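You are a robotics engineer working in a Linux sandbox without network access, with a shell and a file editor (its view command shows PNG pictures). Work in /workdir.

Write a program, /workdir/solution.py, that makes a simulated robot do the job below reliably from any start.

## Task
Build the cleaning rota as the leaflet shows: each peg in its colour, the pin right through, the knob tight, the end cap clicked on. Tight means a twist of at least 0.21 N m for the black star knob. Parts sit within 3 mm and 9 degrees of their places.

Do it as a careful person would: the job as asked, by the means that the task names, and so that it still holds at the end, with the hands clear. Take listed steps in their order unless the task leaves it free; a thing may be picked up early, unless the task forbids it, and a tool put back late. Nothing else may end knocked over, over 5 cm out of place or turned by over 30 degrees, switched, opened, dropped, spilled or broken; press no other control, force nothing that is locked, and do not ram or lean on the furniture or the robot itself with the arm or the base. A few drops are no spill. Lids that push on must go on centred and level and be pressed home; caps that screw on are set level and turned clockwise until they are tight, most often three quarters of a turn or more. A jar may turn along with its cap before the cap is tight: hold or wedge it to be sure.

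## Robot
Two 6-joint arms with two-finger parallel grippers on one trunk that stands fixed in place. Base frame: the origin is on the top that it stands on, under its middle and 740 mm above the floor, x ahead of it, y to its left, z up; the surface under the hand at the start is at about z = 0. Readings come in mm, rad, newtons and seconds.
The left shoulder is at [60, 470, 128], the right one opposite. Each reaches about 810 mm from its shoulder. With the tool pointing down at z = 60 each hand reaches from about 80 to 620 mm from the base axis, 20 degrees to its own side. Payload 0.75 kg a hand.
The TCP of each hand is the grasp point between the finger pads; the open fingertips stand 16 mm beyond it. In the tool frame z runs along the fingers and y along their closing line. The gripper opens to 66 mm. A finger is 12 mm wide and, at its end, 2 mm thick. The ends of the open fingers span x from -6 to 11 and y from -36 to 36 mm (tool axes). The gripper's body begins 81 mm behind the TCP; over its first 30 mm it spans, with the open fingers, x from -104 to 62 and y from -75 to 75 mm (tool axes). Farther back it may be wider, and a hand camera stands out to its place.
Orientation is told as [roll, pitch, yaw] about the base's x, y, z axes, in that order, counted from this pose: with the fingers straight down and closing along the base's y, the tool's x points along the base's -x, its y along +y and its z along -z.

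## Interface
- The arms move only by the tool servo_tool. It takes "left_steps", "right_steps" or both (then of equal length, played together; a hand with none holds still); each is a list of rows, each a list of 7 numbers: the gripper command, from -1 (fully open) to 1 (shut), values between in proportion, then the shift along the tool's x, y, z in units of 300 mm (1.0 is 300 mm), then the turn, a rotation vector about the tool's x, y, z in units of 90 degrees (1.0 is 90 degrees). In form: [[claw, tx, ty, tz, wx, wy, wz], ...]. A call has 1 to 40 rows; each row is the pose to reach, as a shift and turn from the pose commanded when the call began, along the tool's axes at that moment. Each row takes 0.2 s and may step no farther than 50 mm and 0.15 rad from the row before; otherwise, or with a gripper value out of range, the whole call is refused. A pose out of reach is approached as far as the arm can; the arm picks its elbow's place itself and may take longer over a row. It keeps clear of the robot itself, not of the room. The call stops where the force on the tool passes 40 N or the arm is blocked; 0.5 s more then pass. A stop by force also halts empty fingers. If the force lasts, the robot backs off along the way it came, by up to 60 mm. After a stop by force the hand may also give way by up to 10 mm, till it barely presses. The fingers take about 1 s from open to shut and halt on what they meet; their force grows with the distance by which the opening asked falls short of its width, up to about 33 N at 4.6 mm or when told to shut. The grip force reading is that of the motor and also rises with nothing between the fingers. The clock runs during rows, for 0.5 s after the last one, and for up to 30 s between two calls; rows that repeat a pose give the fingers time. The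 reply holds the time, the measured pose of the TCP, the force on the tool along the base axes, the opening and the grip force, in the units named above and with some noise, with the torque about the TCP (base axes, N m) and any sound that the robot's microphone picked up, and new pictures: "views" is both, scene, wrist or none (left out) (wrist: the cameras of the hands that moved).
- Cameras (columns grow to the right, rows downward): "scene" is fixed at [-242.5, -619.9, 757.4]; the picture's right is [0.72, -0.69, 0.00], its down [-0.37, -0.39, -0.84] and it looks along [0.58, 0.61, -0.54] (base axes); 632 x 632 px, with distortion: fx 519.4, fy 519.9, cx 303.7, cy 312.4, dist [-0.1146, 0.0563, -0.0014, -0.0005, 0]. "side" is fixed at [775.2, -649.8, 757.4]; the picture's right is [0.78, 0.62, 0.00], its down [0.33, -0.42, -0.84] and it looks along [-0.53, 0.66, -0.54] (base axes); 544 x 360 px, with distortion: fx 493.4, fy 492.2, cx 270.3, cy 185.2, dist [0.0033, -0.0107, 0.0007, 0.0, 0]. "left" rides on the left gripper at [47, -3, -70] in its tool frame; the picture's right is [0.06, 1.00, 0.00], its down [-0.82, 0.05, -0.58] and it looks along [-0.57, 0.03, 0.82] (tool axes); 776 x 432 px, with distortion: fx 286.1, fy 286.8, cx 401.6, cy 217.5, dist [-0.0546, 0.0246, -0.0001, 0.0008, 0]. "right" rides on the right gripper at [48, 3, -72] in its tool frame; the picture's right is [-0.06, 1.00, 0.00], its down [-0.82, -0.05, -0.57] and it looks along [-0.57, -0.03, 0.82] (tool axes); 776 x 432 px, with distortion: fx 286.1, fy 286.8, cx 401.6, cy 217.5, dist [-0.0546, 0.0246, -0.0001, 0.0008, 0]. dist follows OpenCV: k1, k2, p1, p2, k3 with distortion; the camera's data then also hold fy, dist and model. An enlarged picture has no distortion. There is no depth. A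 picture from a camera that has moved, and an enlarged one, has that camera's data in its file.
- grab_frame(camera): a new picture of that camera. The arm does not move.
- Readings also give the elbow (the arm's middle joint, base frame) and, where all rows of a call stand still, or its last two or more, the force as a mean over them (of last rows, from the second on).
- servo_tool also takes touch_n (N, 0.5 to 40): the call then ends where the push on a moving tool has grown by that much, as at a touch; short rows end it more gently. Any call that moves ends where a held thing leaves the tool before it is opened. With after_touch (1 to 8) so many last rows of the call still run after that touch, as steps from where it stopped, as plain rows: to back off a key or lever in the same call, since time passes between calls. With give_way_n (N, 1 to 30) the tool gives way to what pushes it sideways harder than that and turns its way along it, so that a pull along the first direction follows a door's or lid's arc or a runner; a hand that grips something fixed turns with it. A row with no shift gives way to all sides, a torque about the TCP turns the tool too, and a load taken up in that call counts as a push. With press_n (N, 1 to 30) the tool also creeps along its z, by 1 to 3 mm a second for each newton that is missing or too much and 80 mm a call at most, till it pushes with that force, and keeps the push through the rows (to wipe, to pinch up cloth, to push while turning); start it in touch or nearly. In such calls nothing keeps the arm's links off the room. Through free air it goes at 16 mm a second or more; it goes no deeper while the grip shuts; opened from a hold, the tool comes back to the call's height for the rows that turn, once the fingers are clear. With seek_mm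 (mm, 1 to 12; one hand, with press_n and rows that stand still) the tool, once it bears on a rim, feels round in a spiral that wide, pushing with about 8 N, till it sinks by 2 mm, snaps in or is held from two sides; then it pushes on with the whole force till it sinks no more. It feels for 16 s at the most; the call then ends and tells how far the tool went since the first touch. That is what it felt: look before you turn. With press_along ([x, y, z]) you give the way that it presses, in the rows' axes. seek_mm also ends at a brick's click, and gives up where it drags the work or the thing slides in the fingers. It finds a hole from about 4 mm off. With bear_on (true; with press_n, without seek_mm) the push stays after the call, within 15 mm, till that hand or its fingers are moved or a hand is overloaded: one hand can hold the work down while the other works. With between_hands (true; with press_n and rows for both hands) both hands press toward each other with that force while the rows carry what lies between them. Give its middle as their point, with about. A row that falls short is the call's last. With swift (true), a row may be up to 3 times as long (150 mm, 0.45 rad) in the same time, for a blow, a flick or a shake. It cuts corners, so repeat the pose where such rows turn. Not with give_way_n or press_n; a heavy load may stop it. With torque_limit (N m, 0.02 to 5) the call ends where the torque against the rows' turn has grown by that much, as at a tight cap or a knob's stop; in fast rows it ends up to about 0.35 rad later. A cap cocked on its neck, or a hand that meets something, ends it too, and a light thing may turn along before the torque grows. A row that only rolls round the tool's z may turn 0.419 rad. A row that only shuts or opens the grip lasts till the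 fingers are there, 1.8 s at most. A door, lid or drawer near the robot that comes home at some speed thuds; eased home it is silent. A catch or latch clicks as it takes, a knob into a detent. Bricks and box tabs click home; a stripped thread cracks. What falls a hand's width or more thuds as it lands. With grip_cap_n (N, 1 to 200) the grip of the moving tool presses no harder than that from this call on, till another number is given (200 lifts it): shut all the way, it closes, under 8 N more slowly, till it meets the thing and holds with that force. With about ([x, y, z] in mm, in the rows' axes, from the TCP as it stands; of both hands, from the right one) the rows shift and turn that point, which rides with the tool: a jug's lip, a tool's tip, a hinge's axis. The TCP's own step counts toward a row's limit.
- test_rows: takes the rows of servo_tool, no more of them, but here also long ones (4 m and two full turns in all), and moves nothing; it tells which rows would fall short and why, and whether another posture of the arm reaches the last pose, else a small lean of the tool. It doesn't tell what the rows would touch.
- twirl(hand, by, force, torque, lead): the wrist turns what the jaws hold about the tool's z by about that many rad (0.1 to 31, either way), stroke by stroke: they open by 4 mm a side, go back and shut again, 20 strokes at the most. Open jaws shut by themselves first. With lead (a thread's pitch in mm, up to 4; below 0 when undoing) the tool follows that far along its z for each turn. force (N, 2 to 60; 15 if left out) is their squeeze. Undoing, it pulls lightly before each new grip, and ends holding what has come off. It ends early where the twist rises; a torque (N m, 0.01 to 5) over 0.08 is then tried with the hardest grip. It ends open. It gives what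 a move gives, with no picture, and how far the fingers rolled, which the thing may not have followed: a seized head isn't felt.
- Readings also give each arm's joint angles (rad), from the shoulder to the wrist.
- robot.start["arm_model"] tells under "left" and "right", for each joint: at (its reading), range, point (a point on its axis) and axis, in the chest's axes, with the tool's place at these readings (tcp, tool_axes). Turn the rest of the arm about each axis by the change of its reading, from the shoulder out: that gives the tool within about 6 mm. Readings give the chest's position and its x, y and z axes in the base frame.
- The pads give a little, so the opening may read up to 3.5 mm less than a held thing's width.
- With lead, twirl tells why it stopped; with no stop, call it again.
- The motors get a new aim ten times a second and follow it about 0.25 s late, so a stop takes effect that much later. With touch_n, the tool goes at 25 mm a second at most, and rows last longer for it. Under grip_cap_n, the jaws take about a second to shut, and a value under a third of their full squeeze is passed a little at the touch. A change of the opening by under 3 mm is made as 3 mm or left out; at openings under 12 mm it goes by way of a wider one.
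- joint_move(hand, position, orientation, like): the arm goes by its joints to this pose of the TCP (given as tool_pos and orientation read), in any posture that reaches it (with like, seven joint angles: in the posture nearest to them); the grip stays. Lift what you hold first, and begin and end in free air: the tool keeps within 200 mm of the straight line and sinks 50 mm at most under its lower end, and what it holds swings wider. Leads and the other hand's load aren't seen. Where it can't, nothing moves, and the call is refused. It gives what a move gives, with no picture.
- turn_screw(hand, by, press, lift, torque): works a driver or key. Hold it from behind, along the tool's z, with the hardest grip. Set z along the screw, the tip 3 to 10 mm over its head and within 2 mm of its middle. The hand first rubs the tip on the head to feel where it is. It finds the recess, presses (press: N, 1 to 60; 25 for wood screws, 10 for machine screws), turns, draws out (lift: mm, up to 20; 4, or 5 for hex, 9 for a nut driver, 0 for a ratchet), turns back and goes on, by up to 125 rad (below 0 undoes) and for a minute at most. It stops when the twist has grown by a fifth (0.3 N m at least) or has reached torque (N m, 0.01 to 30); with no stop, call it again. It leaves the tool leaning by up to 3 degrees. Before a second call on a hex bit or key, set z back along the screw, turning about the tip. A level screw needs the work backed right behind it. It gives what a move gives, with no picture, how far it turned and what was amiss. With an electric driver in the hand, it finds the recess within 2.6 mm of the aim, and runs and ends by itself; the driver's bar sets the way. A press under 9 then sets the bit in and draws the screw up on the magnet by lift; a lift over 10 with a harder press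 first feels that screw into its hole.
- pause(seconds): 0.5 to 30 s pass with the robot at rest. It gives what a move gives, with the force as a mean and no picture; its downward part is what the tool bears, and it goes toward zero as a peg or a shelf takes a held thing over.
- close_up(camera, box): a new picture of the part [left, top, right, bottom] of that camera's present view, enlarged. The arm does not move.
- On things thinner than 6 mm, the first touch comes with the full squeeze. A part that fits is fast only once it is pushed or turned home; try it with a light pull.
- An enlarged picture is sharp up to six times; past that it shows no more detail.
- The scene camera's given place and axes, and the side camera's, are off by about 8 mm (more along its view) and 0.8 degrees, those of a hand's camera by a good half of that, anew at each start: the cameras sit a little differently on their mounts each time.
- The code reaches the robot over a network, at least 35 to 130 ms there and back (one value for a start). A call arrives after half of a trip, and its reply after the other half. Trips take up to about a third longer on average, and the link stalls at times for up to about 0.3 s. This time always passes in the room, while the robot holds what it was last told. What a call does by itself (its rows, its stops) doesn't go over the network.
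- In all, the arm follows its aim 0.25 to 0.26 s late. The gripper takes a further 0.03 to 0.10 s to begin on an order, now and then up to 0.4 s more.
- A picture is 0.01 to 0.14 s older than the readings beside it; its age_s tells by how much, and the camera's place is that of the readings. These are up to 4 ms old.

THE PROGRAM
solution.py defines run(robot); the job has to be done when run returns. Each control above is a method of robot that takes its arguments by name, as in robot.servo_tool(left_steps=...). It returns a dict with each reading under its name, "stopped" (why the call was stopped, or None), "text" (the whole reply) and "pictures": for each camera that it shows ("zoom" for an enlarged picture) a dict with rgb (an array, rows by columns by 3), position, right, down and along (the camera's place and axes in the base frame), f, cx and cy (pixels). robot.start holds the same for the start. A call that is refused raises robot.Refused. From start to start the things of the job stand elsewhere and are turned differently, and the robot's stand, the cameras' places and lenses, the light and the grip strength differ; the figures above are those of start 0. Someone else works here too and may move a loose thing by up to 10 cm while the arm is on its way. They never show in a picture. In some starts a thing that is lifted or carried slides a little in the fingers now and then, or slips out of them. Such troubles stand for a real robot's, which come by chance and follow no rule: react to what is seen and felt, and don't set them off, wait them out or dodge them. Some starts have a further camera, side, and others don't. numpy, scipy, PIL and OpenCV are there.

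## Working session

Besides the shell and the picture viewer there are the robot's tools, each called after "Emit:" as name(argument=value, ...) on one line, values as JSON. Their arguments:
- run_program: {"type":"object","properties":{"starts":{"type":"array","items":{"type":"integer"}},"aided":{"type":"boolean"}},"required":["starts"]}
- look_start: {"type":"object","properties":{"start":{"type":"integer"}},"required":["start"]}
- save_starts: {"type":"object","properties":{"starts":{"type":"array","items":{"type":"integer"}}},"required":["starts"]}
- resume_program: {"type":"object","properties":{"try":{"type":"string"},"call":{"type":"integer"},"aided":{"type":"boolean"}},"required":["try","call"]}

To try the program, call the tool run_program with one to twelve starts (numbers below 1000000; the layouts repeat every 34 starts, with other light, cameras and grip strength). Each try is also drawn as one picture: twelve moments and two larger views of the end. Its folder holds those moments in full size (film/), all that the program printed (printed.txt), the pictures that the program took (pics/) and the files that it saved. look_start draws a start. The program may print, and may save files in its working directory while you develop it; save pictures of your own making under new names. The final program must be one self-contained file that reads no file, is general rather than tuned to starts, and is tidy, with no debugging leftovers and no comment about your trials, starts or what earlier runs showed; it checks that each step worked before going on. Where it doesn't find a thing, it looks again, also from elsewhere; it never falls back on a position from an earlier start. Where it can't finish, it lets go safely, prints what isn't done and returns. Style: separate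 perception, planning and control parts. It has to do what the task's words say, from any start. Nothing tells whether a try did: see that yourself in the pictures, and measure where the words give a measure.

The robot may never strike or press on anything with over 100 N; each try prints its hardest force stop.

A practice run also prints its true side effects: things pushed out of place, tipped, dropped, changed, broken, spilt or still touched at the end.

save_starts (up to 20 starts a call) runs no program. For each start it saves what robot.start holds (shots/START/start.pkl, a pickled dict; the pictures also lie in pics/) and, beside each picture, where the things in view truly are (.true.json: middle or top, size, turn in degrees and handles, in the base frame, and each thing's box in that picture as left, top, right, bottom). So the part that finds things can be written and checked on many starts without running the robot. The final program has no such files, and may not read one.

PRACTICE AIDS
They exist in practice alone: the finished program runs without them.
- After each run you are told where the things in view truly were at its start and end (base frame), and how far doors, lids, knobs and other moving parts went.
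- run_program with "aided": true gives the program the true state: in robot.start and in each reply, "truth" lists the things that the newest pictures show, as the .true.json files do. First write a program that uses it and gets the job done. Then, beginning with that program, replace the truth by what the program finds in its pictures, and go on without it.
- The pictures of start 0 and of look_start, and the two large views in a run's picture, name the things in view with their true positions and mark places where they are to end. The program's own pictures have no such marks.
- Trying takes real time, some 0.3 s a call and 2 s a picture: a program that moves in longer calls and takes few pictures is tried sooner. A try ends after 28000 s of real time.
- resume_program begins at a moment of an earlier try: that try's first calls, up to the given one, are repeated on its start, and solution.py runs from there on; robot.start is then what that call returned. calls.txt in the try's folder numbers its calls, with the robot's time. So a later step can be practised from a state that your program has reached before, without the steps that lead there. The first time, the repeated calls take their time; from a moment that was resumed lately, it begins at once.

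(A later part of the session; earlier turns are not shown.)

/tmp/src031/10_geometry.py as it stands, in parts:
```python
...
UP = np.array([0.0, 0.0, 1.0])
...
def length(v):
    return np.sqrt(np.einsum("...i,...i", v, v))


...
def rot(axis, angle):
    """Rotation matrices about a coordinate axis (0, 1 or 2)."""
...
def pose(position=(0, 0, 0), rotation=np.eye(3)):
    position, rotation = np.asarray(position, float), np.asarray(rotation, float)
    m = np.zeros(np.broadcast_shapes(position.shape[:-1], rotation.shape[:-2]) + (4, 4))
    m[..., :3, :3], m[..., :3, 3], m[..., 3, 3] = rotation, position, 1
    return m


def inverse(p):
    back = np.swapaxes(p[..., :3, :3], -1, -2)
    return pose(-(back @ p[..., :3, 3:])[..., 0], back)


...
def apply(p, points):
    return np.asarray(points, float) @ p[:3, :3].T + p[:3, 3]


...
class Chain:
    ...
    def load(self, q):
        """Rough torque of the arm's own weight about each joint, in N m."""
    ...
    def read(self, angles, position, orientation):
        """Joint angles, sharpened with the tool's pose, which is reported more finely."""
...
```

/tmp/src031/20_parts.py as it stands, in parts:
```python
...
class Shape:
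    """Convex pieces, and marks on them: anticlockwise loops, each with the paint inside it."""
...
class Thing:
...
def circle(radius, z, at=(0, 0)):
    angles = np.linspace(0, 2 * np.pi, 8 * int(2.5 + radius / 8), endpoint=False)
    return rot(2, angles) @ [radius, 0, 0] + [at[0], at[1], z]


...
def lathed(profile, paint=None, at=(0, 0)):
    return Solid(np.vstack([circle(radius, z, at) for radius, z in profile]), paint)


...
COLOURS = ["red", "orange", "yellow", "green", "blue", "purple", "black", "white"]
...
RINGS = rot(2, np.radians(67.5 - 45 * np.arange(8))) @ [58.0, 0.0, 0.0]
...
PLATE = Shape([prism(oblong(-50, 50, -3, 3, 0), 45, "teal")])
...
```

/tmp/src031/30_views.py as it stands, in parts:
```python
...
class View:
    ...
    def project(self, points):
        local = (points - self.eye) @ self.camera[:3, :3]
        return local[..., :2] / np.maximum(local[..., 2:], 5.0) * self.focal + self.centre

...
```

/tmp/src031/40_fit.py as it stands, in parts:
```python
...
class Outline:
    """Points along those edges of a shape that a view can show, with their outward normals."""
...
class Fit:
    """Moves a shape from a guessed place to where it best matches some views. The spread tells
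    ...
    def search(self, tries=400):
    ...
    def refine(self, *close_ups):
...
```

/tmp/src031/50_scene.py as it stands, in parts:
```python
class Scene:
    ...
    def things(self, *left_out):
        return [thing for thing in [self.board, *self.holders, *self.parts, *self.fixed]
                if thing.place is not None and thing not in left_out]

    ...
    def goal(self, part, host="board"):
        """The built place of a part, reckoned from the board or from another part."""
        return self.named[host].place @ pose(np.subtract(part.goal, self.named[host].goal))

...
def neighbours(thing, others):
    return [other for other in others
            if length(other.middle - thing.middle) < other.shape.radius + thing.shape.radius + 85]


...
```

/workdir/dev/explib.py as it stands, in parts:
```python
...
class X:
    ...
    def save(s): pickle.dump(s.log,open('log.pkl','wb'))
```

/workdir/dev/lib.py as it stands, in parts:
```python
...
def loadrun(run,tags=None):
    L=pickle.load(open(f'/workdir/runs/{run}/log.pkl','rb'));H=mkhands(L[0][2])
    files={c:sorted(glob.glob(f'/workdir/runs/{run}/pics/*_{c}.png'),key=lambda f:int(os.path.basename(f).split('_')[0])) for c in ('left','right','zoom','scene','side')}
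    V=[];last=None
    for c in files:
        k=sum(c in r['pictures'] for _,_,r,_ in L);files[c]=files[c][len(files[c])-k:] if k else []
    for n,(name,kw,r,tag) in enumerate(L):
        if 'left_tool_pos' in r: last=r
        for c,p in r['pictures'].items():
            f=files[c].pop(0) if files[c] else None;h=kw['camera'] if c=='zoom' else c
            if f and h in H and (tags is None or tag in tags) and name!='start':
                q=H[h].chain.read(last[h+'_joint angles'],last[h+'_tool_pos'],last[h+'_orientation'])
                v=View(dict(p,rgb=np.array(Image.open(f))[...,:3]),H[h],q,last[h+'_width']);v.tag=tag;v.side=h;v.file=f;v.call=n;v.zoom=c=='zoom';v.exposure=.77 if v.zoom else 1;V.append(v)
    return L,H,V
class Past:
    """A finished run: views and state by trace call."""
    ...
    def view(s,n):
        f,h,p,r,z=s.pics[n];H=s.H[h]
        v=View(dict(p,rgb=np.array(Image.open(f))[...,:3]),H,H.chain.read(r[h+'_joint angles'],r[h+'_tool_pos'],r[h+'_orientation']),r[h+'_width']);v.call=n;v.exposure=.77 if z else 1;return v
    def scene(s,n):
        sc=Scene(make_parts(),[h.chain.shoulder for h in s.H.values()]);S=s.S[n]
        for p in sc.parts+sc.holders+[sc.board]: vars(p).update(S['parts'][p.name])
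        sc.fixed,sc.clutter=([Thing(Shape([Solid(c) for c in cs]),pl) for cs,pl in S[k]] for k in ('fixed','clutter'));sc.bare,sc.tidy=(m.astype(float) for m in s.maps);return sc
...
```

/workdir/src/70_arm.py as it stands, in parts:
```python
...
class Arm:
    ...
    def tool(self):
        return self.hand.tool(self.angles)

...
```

```bash
cd /workdir/dev && cat > t77.py <<'EOF'
from lib import *
def tp(t): return pose(t['centre'],rot(2,np.radians(t['yaw'])))
for run in sys.argv[1:]:
    P=Past(run);B=None
    for n,(name,kw,r,_) in enumerate(P.L):
        T={t['name']:t for t in r.get('truth',[])}
        for k,t in T.items():
            if 'board' in k: B=t
        pl=[t for k,t in T.items() if 'plate' in k and 'stand' not in k and 'title' in k]
        S=P.S.get(n)
        if not pl or not S or B is None: continue
        t=pl[0]
        if n==0: print(t)
        if S['load'] and S['load'][0]=='plate' and name=='close_up':
            side=['left','right'][S['arm']];r0=P.L[n-1][2];H=P.H[side];est=H.tool(H.chain.read(r0[side+'_joint angles'],r0[side+'_tool_pos'],r0[side+'_orientation']))@S['load'][1]
        elif S['parts']['plate'].get('built'): est=S['parts']['plate']['place']
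        else: continue
        e=inverse(S['parts']['board']['place'])@est;tr=inverse(tp(B))@tp(t)
        print(run,n,'est',apply(e,22.5*UP),'yaw %.1f pitch %.1f roll %.1f'%(57.3*e[1,0]*np.sign(e[0,0]),57.3*e[0,2],57.3*e[1,2]),'true',tr[:3,3],t['yaw']-B['yaw'],t['tilt'])
print(t,B)
EOF
python3 t77.py 031_start1 031_start2 031_start4 031_start17 031_start27
```

```text
{'name': 'title plate', 'centre': [483.0, 159.0, 31.0], 'size': [100.0, 6.0, 45.0], 'yaw': -83.0, 'tilt': 0, 'foot_top_z': [8.0, 53.0]}
031_start1 677 est [  0.24 123.04  55.72] yaw 0.1 pitch -0.1 roll -0.4 true [  0.61 112.59   1.  ] 0.0 1
031_start1 685 est [ -0.  123.   40.5] yaw -0.0 pitch -0.0 roll 0.0 true [  0.61 112.59 -14.  ] 0.0 0
031_start1 686 est [ -0.05 122.6   39.57] yaw 0.1 pitch 0.2 roll -0.6 true [  0.61 112.59 -14.  ] 0.0 0
031_start1 687 est [ -0.05 122.6   39.57] yaw 0.1 pitch 0.2 roll -0.6 true [  0.61 112.59 -14.  ] 0.0 0
031_start1 688 est [ -0.05 122.6   39.57] yaw 0.1 pitch 0.2 roll -0.6 true [  0.61 112.59 -14.  ] 0.0 0
031_start1 689 est [ -0.05 122.6   39.57] yaw 0.1 pitch 0.2 roll -0.6 true [  0.61 112.59 -14.  ] 0.0 0
031_start1 690 est [ -0.05 122.6   39.57] yaw 0.1 pitch 0.2 roll -0.6 true [  0.61 112.59 -14.  ] 0.0 0
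031_start1 691 est [ -0.05 122.6   39.57] yaw 0.1 pitch 0.2 roll -0.6 true [  0.61 112.59 -14.  ] 0.0 0
031_start1 692 est [ -0.05 122.6   39.57] yaw 0.1 pitch 0.2 roll -0.6 true [  0.61 112.59 -14.  ] 0.0 0
031_start1 693 est [ -0.05 122.6   39.57] yaw 0.1 pitch 0.2 roll -0.6 true [  0.61 112.59 -14.  ] 0.0 0
031_start1 694 est [ -0.05 122.6   39.57] yaw 0.1 pitch 0.2 roll -0.6 true [  0.61 112.59 -14.  ] 0.0 0
031_start1 695 est [ -0.35 122.99  39.82] yaw 0.4 pitch 0.7 roll -1.0 true [  0.61 112.59 -14.  ] 0.0 0
031_start1 696 est [ -0.35 122.99  39.82] yaw 0.4 pitch 0.7 roll -1.0 true [  0.61 112.59 -14.  ] 0.0 0
{'name': 'title plate', 'centre': [467.0, -107.0, 31.0], 'size': [100.0, 6.0, 45.0], 'yaw': -106.0, 'tilt': 0, 'foot_top_z': [8.0, 53.0]}
031_start2 944 est [  0.74 123.01  57.71] yaw -0.2 pitch -0.1 roll -0.2 true [  2.54 112.94   3.  ] -1.0 0
031_start2 961 est [  0.21 122.27  56.87] yaw 0.0 pitch 0.1 roll 1.3 true [  2.54 112.94   2.  ] -1.0 5
031_start2 973 est [ -0.03 123.86  56.18] yaw -0.1 pitch -0.9 roll -1.4 true [  1.77 114.13   2.  ] -1.0 2
031_start2 985 est [ -0.37 123.09  55.82] yaw 0.2 pitch -0.0 roll -0.1 true [  1.56 113.15   1.  ] 0.0 0
031_start2 995 est [  0.  123.   40.5] yaw -0.0 pitch 0.0 roll 0.0 true [  3.72 113.71  -9.  ] 0.0 6
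031_start2 996 est [  0.13 123.99  41.28] yaw -0.1 pitch -0.3 roll 0.4 true [  3.72 113.71  -9.  ] 0.0 6
031_start2 997 est [  0.13 123.99  41.28] yaw -0.1 pitch -0.3 roll 0.4 true [  3.72 113.71  -9.  ] 0.0 6
031_start2 998 est [  0.13 123.99  41.28] yaw -0.1 pitch -0.3 roll 0.4 true [  3.72 113.71  -9.  ] 0.0 6
031_start2 999 est [  0.13 123.99  41.28] yaw -0.1 pitch -0.3 roll 0.4 true [  3.72 113.71  -9.  ] 0.0 6
031_start2 1000 est [  0.13 123.99  41.28] yaw -0.1 pitch -0.3 roll 0.4 true [  3.72 113.71  -9.  ] 0.0 6
031_start2 1001 est [  0.13 123.99  41.28] yaw -0.1 pitch -0.3 roll 0.4 true [  3.72 113.71  -9.  ] 0.0 6
031_start2 1002 est [  0.13 123.99  41.28] yaw -0.1 pitch -0.3 roll 0.4 true [  3.72 113.71  -9.  ] 0.0 6
031_start2 1003 est [  0.13 123.99  41.28] yaw -0.1 pitch -0.3 roll 0.4 true [  3.72 113.71  -9.  ] 0.0 6
031_start2 1004 est [  0.13 123.99  41.28] yaw -0.1 pitch -0.3 roll 0.4 true [  3.72 113.71  -9.  ] 0.0 6
031_start2 1005 est [  2.3  124.24  43.1 ] yaw -0.4 pitch -5.1 roll 0.5 true [  3.72 113.71  -9.  ] 0.0 6
031_start2 1006 est [  2.3  124.24  43.1 ] yaw -0.4 pitch -5.1 roll 0.5 true [  3.72 113.71  -9.  ] 0.0 6
{'name': 'title plate', 'centre': [458.0, -68.0, 31.0], 'size': [100.0, 6.0, 45.0], 'yaw': -87.0, 'tilt': 0, 'foot_top_z': [8.0, 53.0]}
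031_start4 783 est [  0.53 122.92  56.62] yaw -0.3 pitch -0.5 roll -0.0 true [ -0.09 112.07   3.  ] 0.0 1
031_start4 793 est [  0.  123.   40.5] yaw -0.0 pitch 0.0 roll 0.0 true [ -0.09 112.07 -14.  ] 0.0 0
031_start4 794 est [  0.6  122.99  38.91] yaw -0.0 pitch 1.2 roll 0.8 true [ -0.09 112.07 -14.  ] 0.0 0
031_start4 795 est [  0.6  122.99  38.91] yaw -0.0 pitch 1.2 roll 0.8 true [ -0.09 112.07 -14.  ] 0.0 0
031_start4 796 est [  0.6  122.99  38.91] yaw -0.0 pitch 1.2 roll 0.8 true [ -0.09 112.07 -14.  ] 0.0 0
031_start4 797 est [  0.6  122.99  38.91] yaw -0.0 pitch 1.2 roll 0.8 true [ -0.09 112.07 -14.  ] 0.0 0
031_start4 798 est [  0.6  122.99  38.91] yaw -0.0 pitch 1.2 roll 0.8 true [ -0.09 112.07 -14.  ] 0.0 0
031_start4 799 est [  0.6  122.99  38.91] yaw -0.0 pitch 1.2 roll 0.8 true [ -0.09 112.07 -14.  ] 0.0 0
031_start4 800 est [  0.6  122.99  38.91] yaw -0.0 pitch 1.2 roll 0.8 true [ -0.09 112.07 -14.  ] 0.0 0
031_start4 801 est [  0.6  122.99  38.91] yaw -0.0 pitch 1.2 roll 0.8 true [ -0.09 112.07 -14.  ] 0.0 0
031_start4 802 est [  0.78 123.14  39.41] yaw 0.0 pitch -0.1 roll 0.9 true [ -0.09 112.07 -14.  ] 0.0 0
031_start4 803 est [  0.78 123.14  39.41] yaw 0.0 pitch -0.1 roll 0.9 true [ -0.09 112.07 -14.  ] 0.0 0
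{'name': 'title plate', 'centre': [458.0, 71.0, 31.0], 'size': [100.0, 6.0, 45.0], 'yaw': -80.0, 'tilt': 0, 'foot_top_z': [8.0, 53.0]}
031_start17 741 est [  0.14 123.11  56.16] yaw -0.4 pitch 0.1 roll -0.0 true [  0.59 113.03   2.  ] 0.0 0
031_start17 749 est [ -0.  123.   40.5] yaw 0.0 pitch 0.0 roll -0.0 true [ -0.39 112.8  -14.  ] 0.0 0
031_start17 750 est [ -0.13 123.15  39.9 ] yaw 0.1 pitch 0.0 roll -0.0 true [ -0.39 112.8  -14.  ] 0.0 0
031_start17 751 est [ -0.13 123.15  39.9 ] yaw 0.1 pitch 0.0 roll -0.0 true [ -0.39 112.8  -14.  ] 0.0 0
031_start17 752 est [ -0.13 123.15  39.9 ] yaw 0.1 pitch 0.0 roll -0.0 true [ -0.39 112.8  -14.  ] 0.0 0
031_start17 753 est [ -0.13 123.15  39.9 ] yaw 0.1 pitch 0.0 roll -0.0 true [ -0.39 112.8  -14.  ] 0.0 0
031_start17 754 est [ -0.13 123.15  39.9 ] yaw 0.1 pitch 0.0 roll -0.0 true [ -0.39 112.8  -14.  ] 0.0 0
031_start17 755 est [ -0.13 123.15  39.9 ] yaw 0.1 pitch 0.0 roll -0.0 true [ -0.39 112.8  -14.  ] 0.0 0
031_start17 756 est [ -0.13 123.15  39.9 ] yaw 0.1 pitch 0.0 roll -0.0 true [ -0.39 112.8  -14.  ] 0.0 0
031_start17 757 est [ -0.13 123.15  39.9 ] yaw 0.1 pitch 0.0 roll -0.0 true [ -0.39 112.8  -14.  ] 0.0 0
031_start17 758 est [ -0.31 123.78  39.46] yaw -0.1 pitch -0.9 roll -0.8 true [ -0.39 112.8  -14.  ] 0.0 0
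031_start17 759 est [ -0.31 123.78  39.46] yaw -0.1 pitch -0.9 roll -0.8 true [ -0.39 112.8  -14.  ] 0.0 0
{'name': 'title plate', 'centre': [464.0, -60.0, 31.0], 'size': [100.0, 6.0, 45.0], 'yaw': -83.0, 'tilt': 0, 'foot_top_z': [8.0, 53.0]}
031_start27 683 est [  0.17 121.8   56.32] yaw -0.2 pitch -0.0 roll 0.1 true [ -0.29 111.45   3.  ] 0.0 1
031_start27 691 est [ -0.  123.   40.5] yaw -0.0 pitch -0.0 roll -0.0 true [ -1.11 113.53 -14.  ] 0.0 0
031_start27 692 est [  0.64 122.98  39.37] yaw -0.1 pitch 0.7 roll 0.8 true [ -1.11 113.53 -14.  ] 0.0 0
031_start27 693 est [  0.64 122.98  39.37] yaw -0.1 pitch 0.7 roll 0.8 true [ -1.11 113.53 -14.  ] 0.0 0
031_start27 694 est [  0.64 122.98  39.37] yaw -0.1 pitch 0.7 roll 0.8 true [ -1.11 113.53 -14.  ] 0.0 0
031_start27 695 est [  0.64 122.98  39.37] yaw -0.1 pitch 0.7 roll 0.8 true [ -1.11 113.53 -14.  ] 0.0 0
031_start27 696 est [  0.64 122.98  39.37] yaw -0.1 pitch 0.7 roll 0.8 true [ -1.11 113.53 -14.  ] 0.0 0
031_start27 697 est [  0.64 122.98  39.37] yaw -0.1 pitch 0.7 roll 0.8 true [ -1.11 113.53 -14.  ] 0.0 0
031_start27 698 est [  0.64 122.98  39.37] yaw -0.1 pitch 0.7 roll 0.8 true [ -1.11 113.53 -14.  ] 0.0 0
031_start27 699 est [  0.64 122.98  39.37] yaw -0.1 pitch 0.7 roll 0.8 true [ -1.11 113.53 -14.  ] 0.0 0
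031_start27 700 est [  0.4  123.38  39.17] yaw -0.6 pitch -0.1 roll 0.9 true [ -1.11 113.53 -14.  ] 0.0 0
031_start27 701 est [  0.4  123.38  39.17] yaw -0.6 pitch -0.1 roll 0.9 true [ -1.11 113.53 -14.  ] 0.0 0
{'name': 'black star knob', 'centre': [187.0, 145.0, 89.0], 'size': [30.0, 30.0, 15.0], 'yaw': -156.0, 'tilt': 0, 'foot_top_z': [82.0, 97.0]} {'name': 'rota board', 'centre': [197.0, 146.0, 55.0], 'size': [230.0, 250.0, 110.0], 'yaw': -85.0, 'tilt': 0, 'foot_top_z': [0.0, 110.0]}
```

```bash
cd /workdir/dev && cat > t78.py <<'EOF'
from lib import *
P=Past('031_start2');S=P.S[944];sc=P.scene(944);ims=[]
for n in (943,944):
    v=P.view(n);im=v.rgb.copy();ld=Thing(PLATE,v.tool@S['load'][1])
    for th,col,scr in ((ld,(255,0,255),[]),(sc.board,(255,0,0),[ld]+sc.things(sc.board))):
        for p in v.project(Outline(th.shape,th.place,v,scr).points): cv2.circle(im,tuple(int(a) for a in np.rint(p)),0,col,-1)
    ims.append(im)
v=P.view(929);im=v.rgb.copy();sc=P.scene(929)
for p in v.project(Outline(PLATE,sc.named['plate'].place,v).points): cv2.circle(im,tuple(int(a) for a in np.rint(p)),0,(255,0,255),-1)
v2=P.view(1005)
Image.fromarray(np.vstack([np.hstack([ims[0],ims[1][:432]]),np.hstack([im,v2.rgb])])).save('/tmp/a.png')
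EOF
python3 t78.py
```

```text
(no output)
```

View /tmp/a.png

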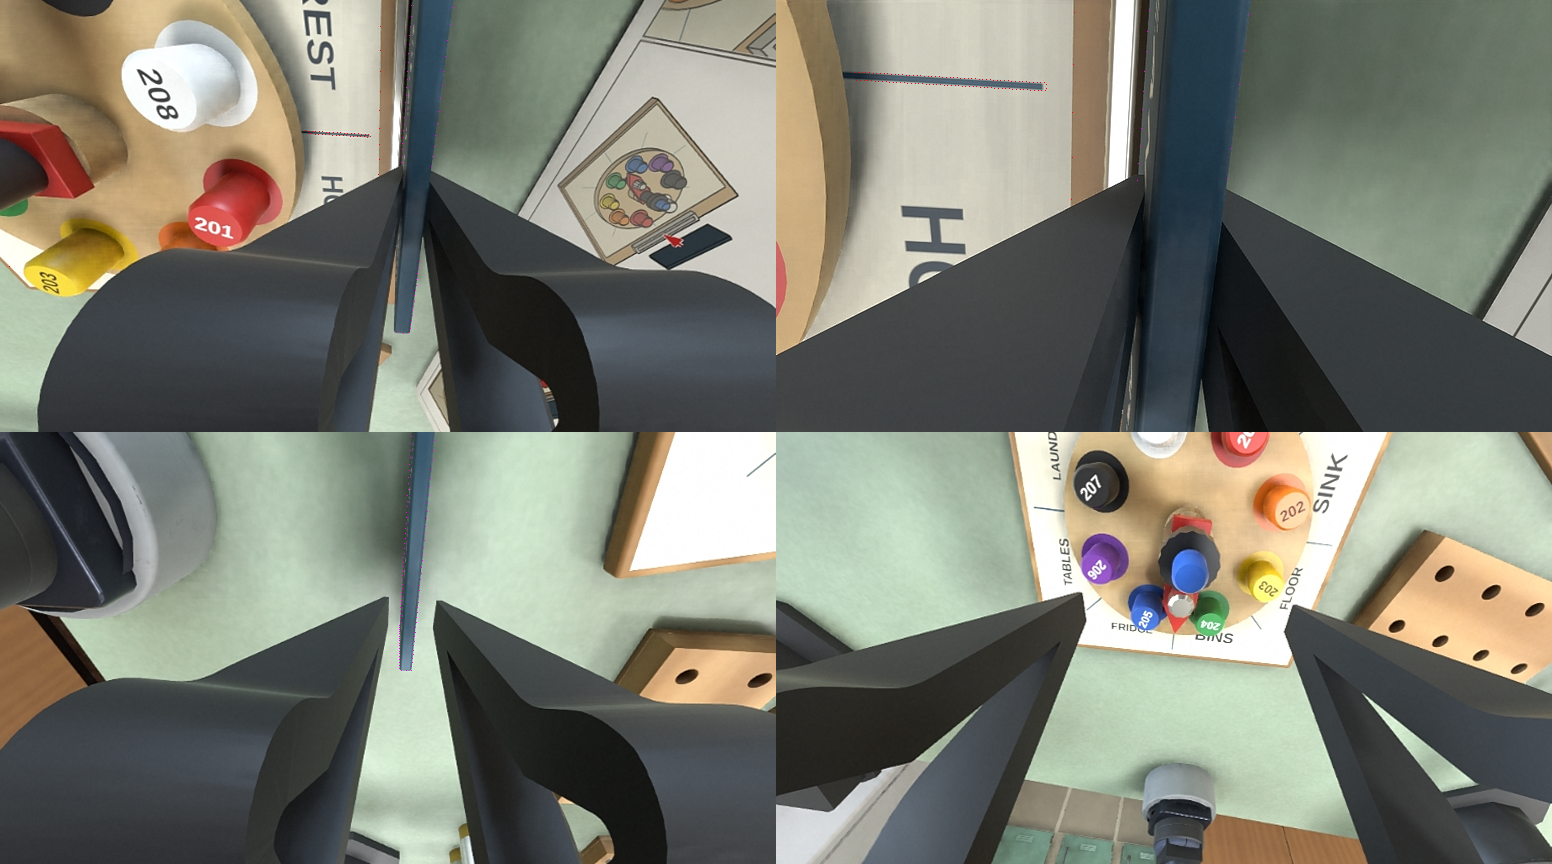

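```bash
cd /workdir/dev && cat > t79.py <<'EOF'
from lib import *
for d in sorted(glob.glob('/workdir/runs/0[1-3]*')):
    try: L=pickle.load(open(d+'/log.pkl','rb'))
    except Exception: continue
    T={};was=set()
    for n,(name,kw,r,_) in enumerate(L):
        for t in r.get('truth',[]):
            T[t['name']]=t
            if 'room' in t['name'] and 39<t['centre'][2]<44 and t['tilt']<8 and 'rota board' in T and length(np.subtract(t['centre'],T['rota board']['centre'])[:2])<75: was.add(t['name'])
    D=[t for k,t in T.items() if 'disc' in k]
    o=['%s r%d z%d t%d'%(k[:3],length(np.subtract(T[k]['centre'],D[0]['centre'])[:2]),T[k]['centre'][2],T[k]['tilt']) for k in was if not(39<T[k]['centre'][2]<44 and T[k]['tilt']<8)]
    if o: print(os.path.basename(d),len(was),'|',', '.join(o))
EOF
python3 t79.py; ls ../runs/031_start12 ../runs/031_start12/film; awk '$1>=495' ../runs/031_start12/trace.txt | grep -v "down\|held\|zoom" | cut -c1-120 | head -120
```

```text
013_start0 4 | ora r56 z51 t78, red r79 z48 t91, yel r140 z11 t79
014_start0 5 | red r99 z29 t89, pur r58 z44 t6, ora r58 z46 t9
015_start0 4 | red r138 z11 t90, gre r53 z54 t25, yel r33 z49 t89
016_start0 3 | ora r58 z45 t4, yel r57 z46 t4
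017_start0 4 | ora r152 z29 t90, red r507 z11 t91, gre r58 z46 t8, yel r121 z29 t90
019_start0 3 | red r238 z11 t90
019_start2 3 | ora r39 z49 t90, yel r266 z12 t96
020_start0 5 | gre r155 z11 t90, whi r1045 z-729 t90, blu r41 z49 t90
020_start12 4 | ora r328 z10 t90, red r222 z11 t90, pur r36 z48 t90
020_start5 7 | red r216 z20 t0, gre r332 z20 t0, bla r309 z20 t0, ora r2111 z-729 t90, yel r130 z11 t90, whi r182 z11 t90
020_start7 7 | red r176 z20 t0, gre r247 z20 t0, bla r207 z20 t0, ora r162 z11 t90, yel r213 z20 t0, whi r193 z20 t0, blu r217 z20 t0
021_start0 8 | red r288 z11 t90, yel r156 z11 t90, whi r211 z11 t90, blu r236 z11 t90
022_start0 8 | red r165 z10 t90, pur r57 z61 t2, bla r100 z29 t90, yel r440 z10 t90, whi r201 z20 t180, ora r210 z10 t90
023_start0 8 | red r59 z50 t13, gre r164 z27 t109, pur r60 z49 t9, bla r32 z49 t90, yel r58 z44 t4, whi r50 z49 t90, blu r96 z39 t159
025_start0 8 | pur r58 z59 t1
028_start0 8 | red r152 z29 t90, gre r188 z11 t90, pur r237 z20 t180, ora r112 z29 t90
030_start1 8 | red r99 z29 t90, pur r140 z20 t11, bla r33 z49 t90, yel r46 z48 t90, blu r103 z38 t180
030_start12 8 | whi r38 z48 t90
030_start2 8 | red r268 z10 t90, gre r112 z29 t90, pur r52 z51 t23, bla r35 z48 t90, whi r315 z11 t90
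030_start4 8 | red r89 z38 t180, gre r536 z-720 t180, whi r56 z49 t91
031_start12 8 | red r177 z11 t90, pur r48 z49 t90, bla r463 z9 t84, yel r39 z49 t90, whi r58 z47 t80, blu r251 z11 t90
../runs/031_start12:
calls.txt
film
film.png
fits.pkl
log.pkl
pics
printed.txt
solution.py
state.pkl
trace.txt

../runs/031_start12/film:
00_0s.png
01_39s.png
02_84s.png
03_153s.png
04_213s.png
05_301s.png
06_416s.png
07_571s.png
08_789s.png
09_922s.png
10_1087s.png
11_1263s.png
501   track board  #185 s0.77 v1.20 [0.1 -0.1 -0.5 0.1 0.1 0.1]
501   track spacer  #186 s0.00 v0.00 [0.0 0 0 0 0 0]
501   track disc  #187 s0.69 v1.66 [-0.2 0 0.4 0.1 -0.2 0]
501   track pointer  #188 s0.77 v2.00 [0.3 0.4 1.6 2.9 -1.0 -7.3]
501   track pin  #189 s0.67 v1.79 [-1.5 0.6 -0.6 -1.1 -5.5 0.3]
501   track red peg FAR #190 s0.45 v1.11 [-0.5 -0.4 -17.3 -4.4 9.2 -0.6]
501   track orange peg  #191 s0.58 v1.61 [0.2 0.5 0.2 0.4 0 -0.4]
501   track yellow peg  #192 s0.63 v1.41 [0.3 0.3 -0.4 0.1 0.4 0]
501   track green peg  #193 s0.58 v1.74 [0.3 1.1 -1.0 -0.7 -0.4 -0.2]
501   track blue peg FAR #194 s0.50 v1.27 [0.1 4.9 -1.5 0 3.8 3.3]
501   track purple peg  #195 s0.57 v1.44 [0.2 0.3 -0.3 0 -0.2 0.1]
501   track black peg  #196 s0.56 v1.68 [0.2 -0.4 -0.3 -0.9 -0.7 0.4]
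501   track white peg  #197 s0.32 v1.44 [-0.6 -1.1 -0.1 3.5 -0.8 0]
501 SETBACK purple peg not everything has stayed in its place
554 SURVEY 24
562   track board  #198 s0.79 v1.18 [0.2 0 -0.1 0 -0.1 0]
562   track spacer  #199 s0.00 v0.00 [0.0 0 0 0 0 0]
562   track disc  #200 s0.70 v1.67 [0.1 0.1 0 0 -0.1 0]
562   track pointer  #201 s0.82 v1.81 [0.0 0.3 0.6 0 0.5 0]
562   track pin  #202 s0.68 v1.78 [-0.5 0 0.2 -0.1 0.5 -0.3]
562   track orange peg  #203 s0.58 v1.58 [0.0 -0.1 0.3 0.1 -0.2 0]
562   track yellow peg  #204 s0.63 v1.40 [-0.1 -0.1 0.3 0 0 0.1]
562   track green peg  #205 s0.58 v1.74 [-0.1 0.1 0.1 0.1 0 0.1]
562   track purple peg  #206 s0.57 v1.43 [0.4 0.2 0.7 0.1 -0.2 -0.2]
562   track black peg  #207 s0.56 v1.73 [0.2 -0.7 0.4 -0.7 -0.1 0.2]
562 found red 0.67 blu 0.77 whi 0.35 col 0.71 kno 0.83 cap 0.90 pla 0.96
562 WHITE PEG left -0.0 0.4  t905 cpu91
565   track white peg  #208 s0.46 v0.57 [2.6 2.6 0 0 0 0]
570   shut 0.0 [-0.9 -0.2 -2.4] [0.1 0.1 1.7]
571 SETBACK white peg the fingers missed it
623 SURVEY 24
631   track board  #209 s0.77 v1.19 [0.2 0 0.1 0 0 0]
631   track spacer  #210 s0.00 v0.00 [0.0 0 0 0 0 0]
631   track disc  #211 s0.64 v1.80 [0.6 -1.1 0 0 0.1 -1.6]
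631   track pointer  #212 s0.79 v1.99 [0.1 -0.1 0.1 -0.8 0.7 1.5]
631   track pin  #213 s0.66 v1.75 [1.1 0.3 0.2 0.4 1.0 0]
631   track orange peg  #214 s0.58 v1.59 [-0.1 0.2 0.2 0.2 -0.2 -0.6]
631   track yellow peg  #215 s0.37 v1.36 [-1.4 0.9 -1.7 -2.5 -5.0 0.1]
631   track green peg  #216 s0.61 v1.75 [0.1 -1.0 0.2 0.3 -0.2 -0.4]
631   track purple peg  #217 s0.38 v1.55 [1.5 0.5 -1.7 -1.9 4.2 -0.1]
631   track black peg  #218 s0.39 v1.77 [3.6 -1.8 0.8 1.1 2.2 -0.7]
631 found red 0.65 yel 0.42 blu 0.74 pur 0.42 bla 0.36 whi 0.35 col 0.68 kno 0.82 cap 0.90 pla 0.93
631 BLACK PEG left -0.0 0.4  t1071 cpu109
633   track black peg  #219 s0.38 v0.59 [2.3 3.3 0 0 0 0]
638   shut 0.0 [-0.7 -2.3 -0.3] [-1.0 -0.5 -0.2]
639 SETBACK black peg the fingers missed it
690 SURVEY 24
698   track board  #220 s0.79 v1.17 [0.4 0 0.1 0 0 0.1]
698   track spacer  #221 s0.00 v0.00 [0.0 0 0 0 0 0]
698   track disc  #222 s0.69 v1.73 [0.0 0 0 0 -0.1 0]
698   track pointer  #223 s0.80 v1.89 [-0.1 -0.1 -0.5 0 -0.1 0]
698   track pin  #224 s0.66 v1.79 [0.2 0.3 -0.2 0.3 -0.3 0.1]
698   track orange peg  #225 s0.57 v1.54 [0 0.1 -0.2 0.1 0.2 -0.1]
698   track green peg  #226 s0.62 v1.74 [0.1 0 0 0 -0.1 -0.2]
698 found red 0.65 yel 0.43 blu 0.75 pur 0.44 bla 0.38 whi 0.33 col 0.69 kno 0.84 cap 0.90 pla 0.92
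698 BLACK PEG left 0.0 0.5  t1233 cpu125
700   track black peg  #227 s0.45 v0.59 [2.3 5.1 0 0 0 0]
705   shut 0.0 [-0.2 -0.2 -0.1] [-0.2 0 0.1]
706 SETBACK black peg the fingers missed it
708 END cpu 125 mem 428
```

```bash
cd /workdir/dev && cat ../src/35_colour.py && cat > t80.py <<'EOF'
from lib import *
R=[]
for run in sorted(glob.glob('/workdir/runs/03[01]_*')):
    run=os.path.basename(run);P=Past(run)
    ends=[int(t[0]) for t in P.T if t[1:3]==['track','spacer'] and t[-7]=='v0.00']
    for n in ends:
        sc=P.scene(n)
        if not sc.named['disc'].built: continue
        ns=[k for k in P.pics if k<=n][-3:];V=[P.view(k) for k in ns];T={}
        for k in range(n+1):
            for t in P.L[k][2].get('truth',[]): T[t['name']]=t,k
        D=[t for k,(t,_) in T.items() if 'disc' in k][0]
        for p in sc.parts:
            if not p.is_peg: continue
            t,k=[t for k,t in T.items() if k.startswith(p.name.split()[0]) and 'room' in k][0]
            r=length(np.subtract(t['centre'],D['centre'])[:2]);lab='in' if k in ns and 39<t['centre'][2]<44 and t['tilt']<8 and r<70 else 'near' if k in ns and r<75 else 'out'
            g=sc.goal(p,'disc');scr=neighbours(Thing(p.shape,g),sc.things(p))
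            f=Fit(p.shape,g,V,np.array(p.play),g,scr).search().refine()
            hole=Shape([lathed([(1,0),(1,1)])],[(circle(6.5,12)[::-1],None)])
            h=Fit(hole,g,V,[.5,.5,0,0,0,0],g,scr).refine()
            hs=[Fit(hole,g,[v],[.5,.5,0,0,0,0],g,scr).refine() for v in V]
            R.append((lab,p.name[:3],f.score,h.score,run,n,[round(x.score,2) for x in hs if x.seen>.5]))
pickle.dump(R,open('/tmp/t80.pkl','wb'))
for c in COLOURS:
    print(c,*['%s n%d peg %.2f-%.2f hole %.2f-%.2f |'%(l,len(a),a[:,0].min(),a[:,0].max(),a[:,1].min(),a[:,1].max()) for l in('in','out','near') if len(a:=np.array([r[2:4] for r in R if r[0]==l and r[1]==c[:3]]))])
EOF
time python3 t80.py
```

```text
# ======================================================================================
# Perception: colours
# ======================================================================================

PAINTS = COLOURS + ["grey", "table", "wood", "teal", "cream", "steel", "ink", None]
# How much a pixel that is named by one paint speaks for another; plain paints show as mere edges.
ALIKE = {"white": {"grey": 0.8}, "black": {"grey": 0.6}, "cream": {"white": 1, "grey": 0.8},
         "steel": {"white": 1, "grey": 1, "black": 0.7, "wood": 0.4}, "orange": {"wood": 0.3}, "wood": {"orange": 0.6},
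         "teal": {"blue": 0.5, "black": 0.6}}
LIKENESS = np.array([[ALIKE.get(a, {}).get(b, a == b) for b in PAINTS] for a in PAINTS], np.float32)
PLAIN = np.array([paint in ("ink", None) for paint in PAINTS])
UNPAINTED = PLAIN + 0.6 * np.array([paint == "steel" for paint in PAINTS])
SHADE = np.array([{"ink": 1, "cream": -1}.get(paint, 0) for paint in PAINTS])


def name_colours(rgb, table):
    """The paint of each pixel, judged against the colour that the table has for this camera."""
    balance = (np.array([0.915, 1.0, 0.885]) / table).astype(np.float32)
    red, green, blue = cv2.split(cv2.GaussianBlur(rgb * balance, (0, 0), 0.8))
    light = (red + green + blue) / 3
    warm, sunny = (red - green) / (light + 0.15), ((red + green) / 2 - blue) / (light + 0.15)
    depth, hue = cv2.cartToPolar(warm, sunny, angleInDegrees=True)
    faded = light / (light + 0.15)
    rules = [("white", rgb.min(2) > 235),
             ("table", (np.hypot(warm + 0.1 * faded, 0.7 * (sunny - 0.09 * faded)) < 0.055 * faded) & (light > 0.22)),
             ("black", (depth < 0.18) & (light < 0.55)),
             ("grey", (depth < 0.18) & (light < 0.95)),
             ("white", depth < 0.18),
             ("red", ((hue < 40) | (hue > 345)) & (depth > 0.3)),
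             ("orange", (hue < 64) & (depth > 0.72)),
             ("yellow", (hue > 70) & (hue < 115) & (depth > 0.48)),
             ("wood", (hue < 115) | (hue > 345)),
             ("green", hue < 190), ("teal", hue < 233), ("blue", hue < 272)]
    return np.select([rule for _, rule in rules], [PAINTS.index(paint) for paint, _ in rules],
                     PAINTS.index("purple")).astype(np.uint8)


def table_colour(views):
    """The commonest colour where these views meet the table."""
    pixels, colours = np.mgrid[4:views[0].size[0]:8, 4:views[0].size[1]:8].reshape(2, -1).T, []
    for view in views:
        x, y, _ = view.at_height(pixels, 0).T
        on_table = (x > 0) & (x < 480) & (y > -380) & (y < 750) & read_at(view.free, pixels)
        colours.append(read_at(cv2.blur(view.rgb, (5, 5)), pixels[on_table]))
    colours = np.vstack(colours).astype(float)
    colours = colours[(colours.min(1) > 50) & (colours.max(1) < 245)]
    tints = np.log(colours[:, ::2] / colours[:, 1:2])
    greenish = tints.sum(1) < np.percentile(tints.sum(1), 50)
    for reach in (0.1, 0.06, 0.04):
        greenish = length(tints - np.median(tints[greenish], 0)) < reach
    return np.median(colours[greenish], 0)


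def read_at(image, pixels):
    """The image's values at the nearest pixels."""
    column, row = np.moveaxis(np.rint(pixels).astype(int), -1, 0)
    return image[row.clip(0, image.shape[0] - 1), column.clip(0, image.shape[1] - 1)]

red in n17 peg 0.44-0.61 hole 0.00-0.00 | out n19 peg 0.21-0.47 hole 0.00-0.00 |
orange in n28 peg 0.24-0.62 hole 0.00-0.00 | out n8 peg 0.21-0.27 hole 0.00-0.00 |
yellow in n24 peg 0.40-0.71 hole 0.00-0.00 | out n8 peg 0.25-0.35 hole 0.00-0.00 | near n4 peg 0.24-0.37 hole 0.00-0.00 |
green in n23 peg 0.37-0.67 hole 0.00-0.00 | out n13 peg 0.22-0.60 hole 0.00-0.00 |
blue in n25 peg 0.21-0.68 hole 0.00-0.00 | out n11 peg 0.22-0.52 hole 0.00-0.00 |
purple in n24 peg 0.25-0.64 hole 0.00-0.00 | out n10 peg 0.22-0.45 hole 0.00-0.00 | near n2 peg 0.36-0.39 hole 0.00-0.00 |
black in n21 peg 0.44-0.60 hole 0.00-0.00 | out n9 peg 0.21-0.42 hole 0.00-0.00 | near n6 peg 0.24-0.38 hole 0.00-0.00 |
white in n19 peg 0.42-0.51 hole 0.00-0.00 | out n2 peg 0.28-0.29 hole 0.00-0.00 | near n15 peg 0.23-0.43 hole 0.00-0.00 |
real	0m33.647s
user	0m33.489s
sys	0m0.644s
```

```bash
cd /workdir/dev && sed -i 's/^            hole=Shape/            scr=[x for x in scr if x.shape is not DISC];hole=Shape/; s/^        D=\[t for/        if Fit(DISC,sc.named["disc"].place,V,[.5,.5,0,0,0,1],None,sc.things(sc.named["disc"])).refine().score<.55: continue\n        D=[t for/' t80.py && time python3 t80.py && python3 -c "
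import pickle
R=pickle.load(open('/tmp/t80.pkl','rb'))
import numpy as np
for l in ('in','out','near'): print(l,np.percentile([x for r in R if r[0]==l for x in r[6]],[0,2,10,50,90,98,100]))
print([r for r in R if r[0]=='in' and r[2]<.42])"
```

```text
red in n15 peg 0.57-0.61 hole 0.34-0.43 | out n10 peg 0.27-0.41 hole 0.00-0.80 |
orange in n21 peg 0.48-0.62 hole 0.34-0.45 | out n4 peg 0.21-0.25 hole 0.65-0.70 |
yellow in n18 peg 0.53-0.71 hole 0.31-0.41 | out n4 peg 0.31-0.35 hole 0.69-0.76 | near n3 peg 0.24-0.37 hole 0.57-0.65 |
green in n20 peg 0.57-0.67 hole 0.31-0.44 | out n5 peg 0.32-0.45 hole 0.68-0.74 |
blue in n19 peg 0.58-0.68 hole 0.34-0.43 | out n6 peg 0.35-0.52 hole 0.82-0.88 |
purple in n18 peg 0.57-0.64 hole 0.28-0.41 | out n5 peg 0.40-0.45 hole 0.85-0.86 | near n2 peg 0.36-0.39 hole 0.86-0.87 |
black in n18 peg 0.53-0.60 hole 0.31-0.40 | out n5 peg 0.32-0.42 hole 0.74-0.78 | near n2 peg 0.28-0.38 hole 0.57-0.71 |
white in n16 peg 0.42-0.51 hole 0.31-0.40 | out n1 peg 0.29-0.29 hole 0.70-0.70 | near n8 peg 0.31-0.37 hole 0.62-0.80 |
in [0.26 0.28 0.3  0.37 0.47 0.55 0.63]
out [0.25   0.32   0.403  0.77   0.86   0.8894 0.92  ]
near [0.54   0.5466 0.615  0.83   0.9    0.91   0.91  ]
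[('in', 'whi', np.float64(0.4164245623363418), np.float64(0.3153659419453781), '031_start2', 524, [np.float64(0.34), np.float64(0.31)]), ('in', 'whi', np.float64(0.41982382889611813), np.float64(0.3130153334399688), '031_start2', 708, [np.float64(0.31), np.float64(0.31)])]
real	0m30.783s
user	0m30.683s
sys	0m0.601s
```

View /workdir/start0/pics/000_scene.png

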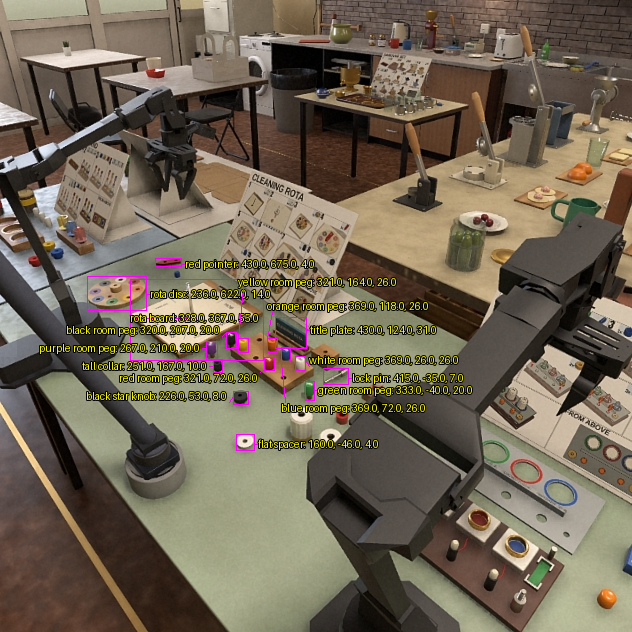

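```bash
cd /workdir/dev && cat > t81.py <<'EOF'
from lib import *
for run in sys.argv[1:]:
    P=Past(run);o=[]
    marks=[(int(t[0]),t[1][:3]) for t in P.T if t[1].isupper() and t[1] not in('SURVEY','SOUND','STOP','END','SETBACK')]+[(max(P.S),'end')]
    for n,nm in marks:
        S=P.S[n]['parts']
        if S['pointer'].get('built'):
            d,p=(inverse(S['board']['place'])@S[k]['place'] for k in('disc','pointer'));o.append('%s %.1f'%(nm,57.3*d[1,0]))
    print(run,*o,'| disc',d[:2,3],'pointer',p[:2,3],'%.1f'%(57.3*p[1,0]),'pegs',np.array([length(((inverse(S['board']['place'])@S[c+' peg']['place'])[:3,3]-r)[:2]) for c,r in zip(COLOURS,RINGS)]).round(1))
    T={}
    for _,_,r,_ in P.L:
        for t in r.get('truth',[]): T[t['name']]=t
    print('   ',{k[:9]:(t['yaw']-T['rota board']['yaw'],t['tilt'],t['centre'][2]) for k,t in T.items() if k in('red pointer','rota disc','lock pin')})
EOF
python3 t81.py 031_start1 031_start2 031_start4 031_start17 031_start27
```

```text
031_start1 PIN -1.3 WHI -1.1 GRE -1.3 RED -1.3 BLU -1.3 BLU -1.3 BLA -1.7 YEL -1.7 ORA -2.3 PUR -2.1 COL -1.6 KNO -1.6 CAP -1.6 PLA -1.6 end -1.7 | disc [0.38 0.09] pointer [-0.05  0.01] -0.2 pegs [2.  1.9 1.4 2.2 2.1 2.1 1.8 2.3]
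    {'rota disc': (-2.0, 0, 40.0), 'red point': (-1.0, 0, 58.0), 'lock pin': (-12.0, 0, 48.0)}
031_start2 PIN -0.4 WHI -0.4 WHI -0.4 GRE 0.4 RED -0.2 BLU -0.1 BLU -0.1 BLA 0.3 YEL -0.1 YEL -0.2 YEL -0.2 ORA -0.2 PUR 0.2 COL 0.9 KNO 0.9 CAP 0.9 PLA 0.9 PLA 0.9 end 0.9 | disc [-0.16  0.83] pointer [0.4 0.5] -1.4 pegs [1.6 1.3 1.  1.9 1.5 0.1 0.3 0.3]
    {'rota disc': (0.0, 0, 40.0), 'red point': (-2.0, 0, 58.0), 'lock pin': (180.0, 0, 48.0)}
031_start4 PIN -0.5 WHI -0.6 GRE 0.6 RED 0.2 BLU 4.2 BLA 3.9 BLA 3.9 YEL 2.4 ORA 2.2 PUR 2.3 COL 2.2 KNO 2.2 CAP 2.2 PLA 2.2 end 1.5 | disc [ 0.28 -0.27] pointer [0.21 0.53] 2.5 pegs [1.2 1.4 0.8 1.9 2.  1.3 2.  1.9]
    {'rota disc': (2.0, 0, 40.0), 'red point': (2.0, 0, 58.0), 'lock pin': (75.0, 1, 49.0)}
031_start17 PIN -0.8 PIN -0.8 WHI -0.9 WHI -0.9 GRE -0.4 RED -0.4 BLU -0.5 BLA -0.4 YEL -0.4 ORA -0.5 PUR -0.5 COL -0.5 COL -0.5 KNO -0.5 CAP -0.5 PLA -0.5 end -0.4 | disc [-0.62  0.05] pointer [0.2  0.08] -0.1 pegs [0.8 0.3 1.1 0.9 1.  1.3 0.5 0.7]
    {'rota disc': (0.0, 0, 40.0), 'red point': (0.0, 0, 58.0), 'lock pin': (-156.0, 0, 48.0)}
031_start27 PIN -1.2 WHI -1.3 GRE -0.4 RED 0.2 BLU -0.0 BLA 0.1 YEL 0.3 ORA -0.1 PUR 0.3 COL -0.2 KNO -0.2 CAP -0.2 PLA -0.2 end -0.2 | disc [-0.53  0.38] pointer [-0.13  0.17] -0.1 pegs [1.3 0.8 0.3 0.9 0.4 1.4 1.3 1.2]
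    {'rota disc': (0.0, 0, 40.0), 'red point': (0.0, 0, 58.0), 'lock pin': (-44.0, 0, 48.0)}
```

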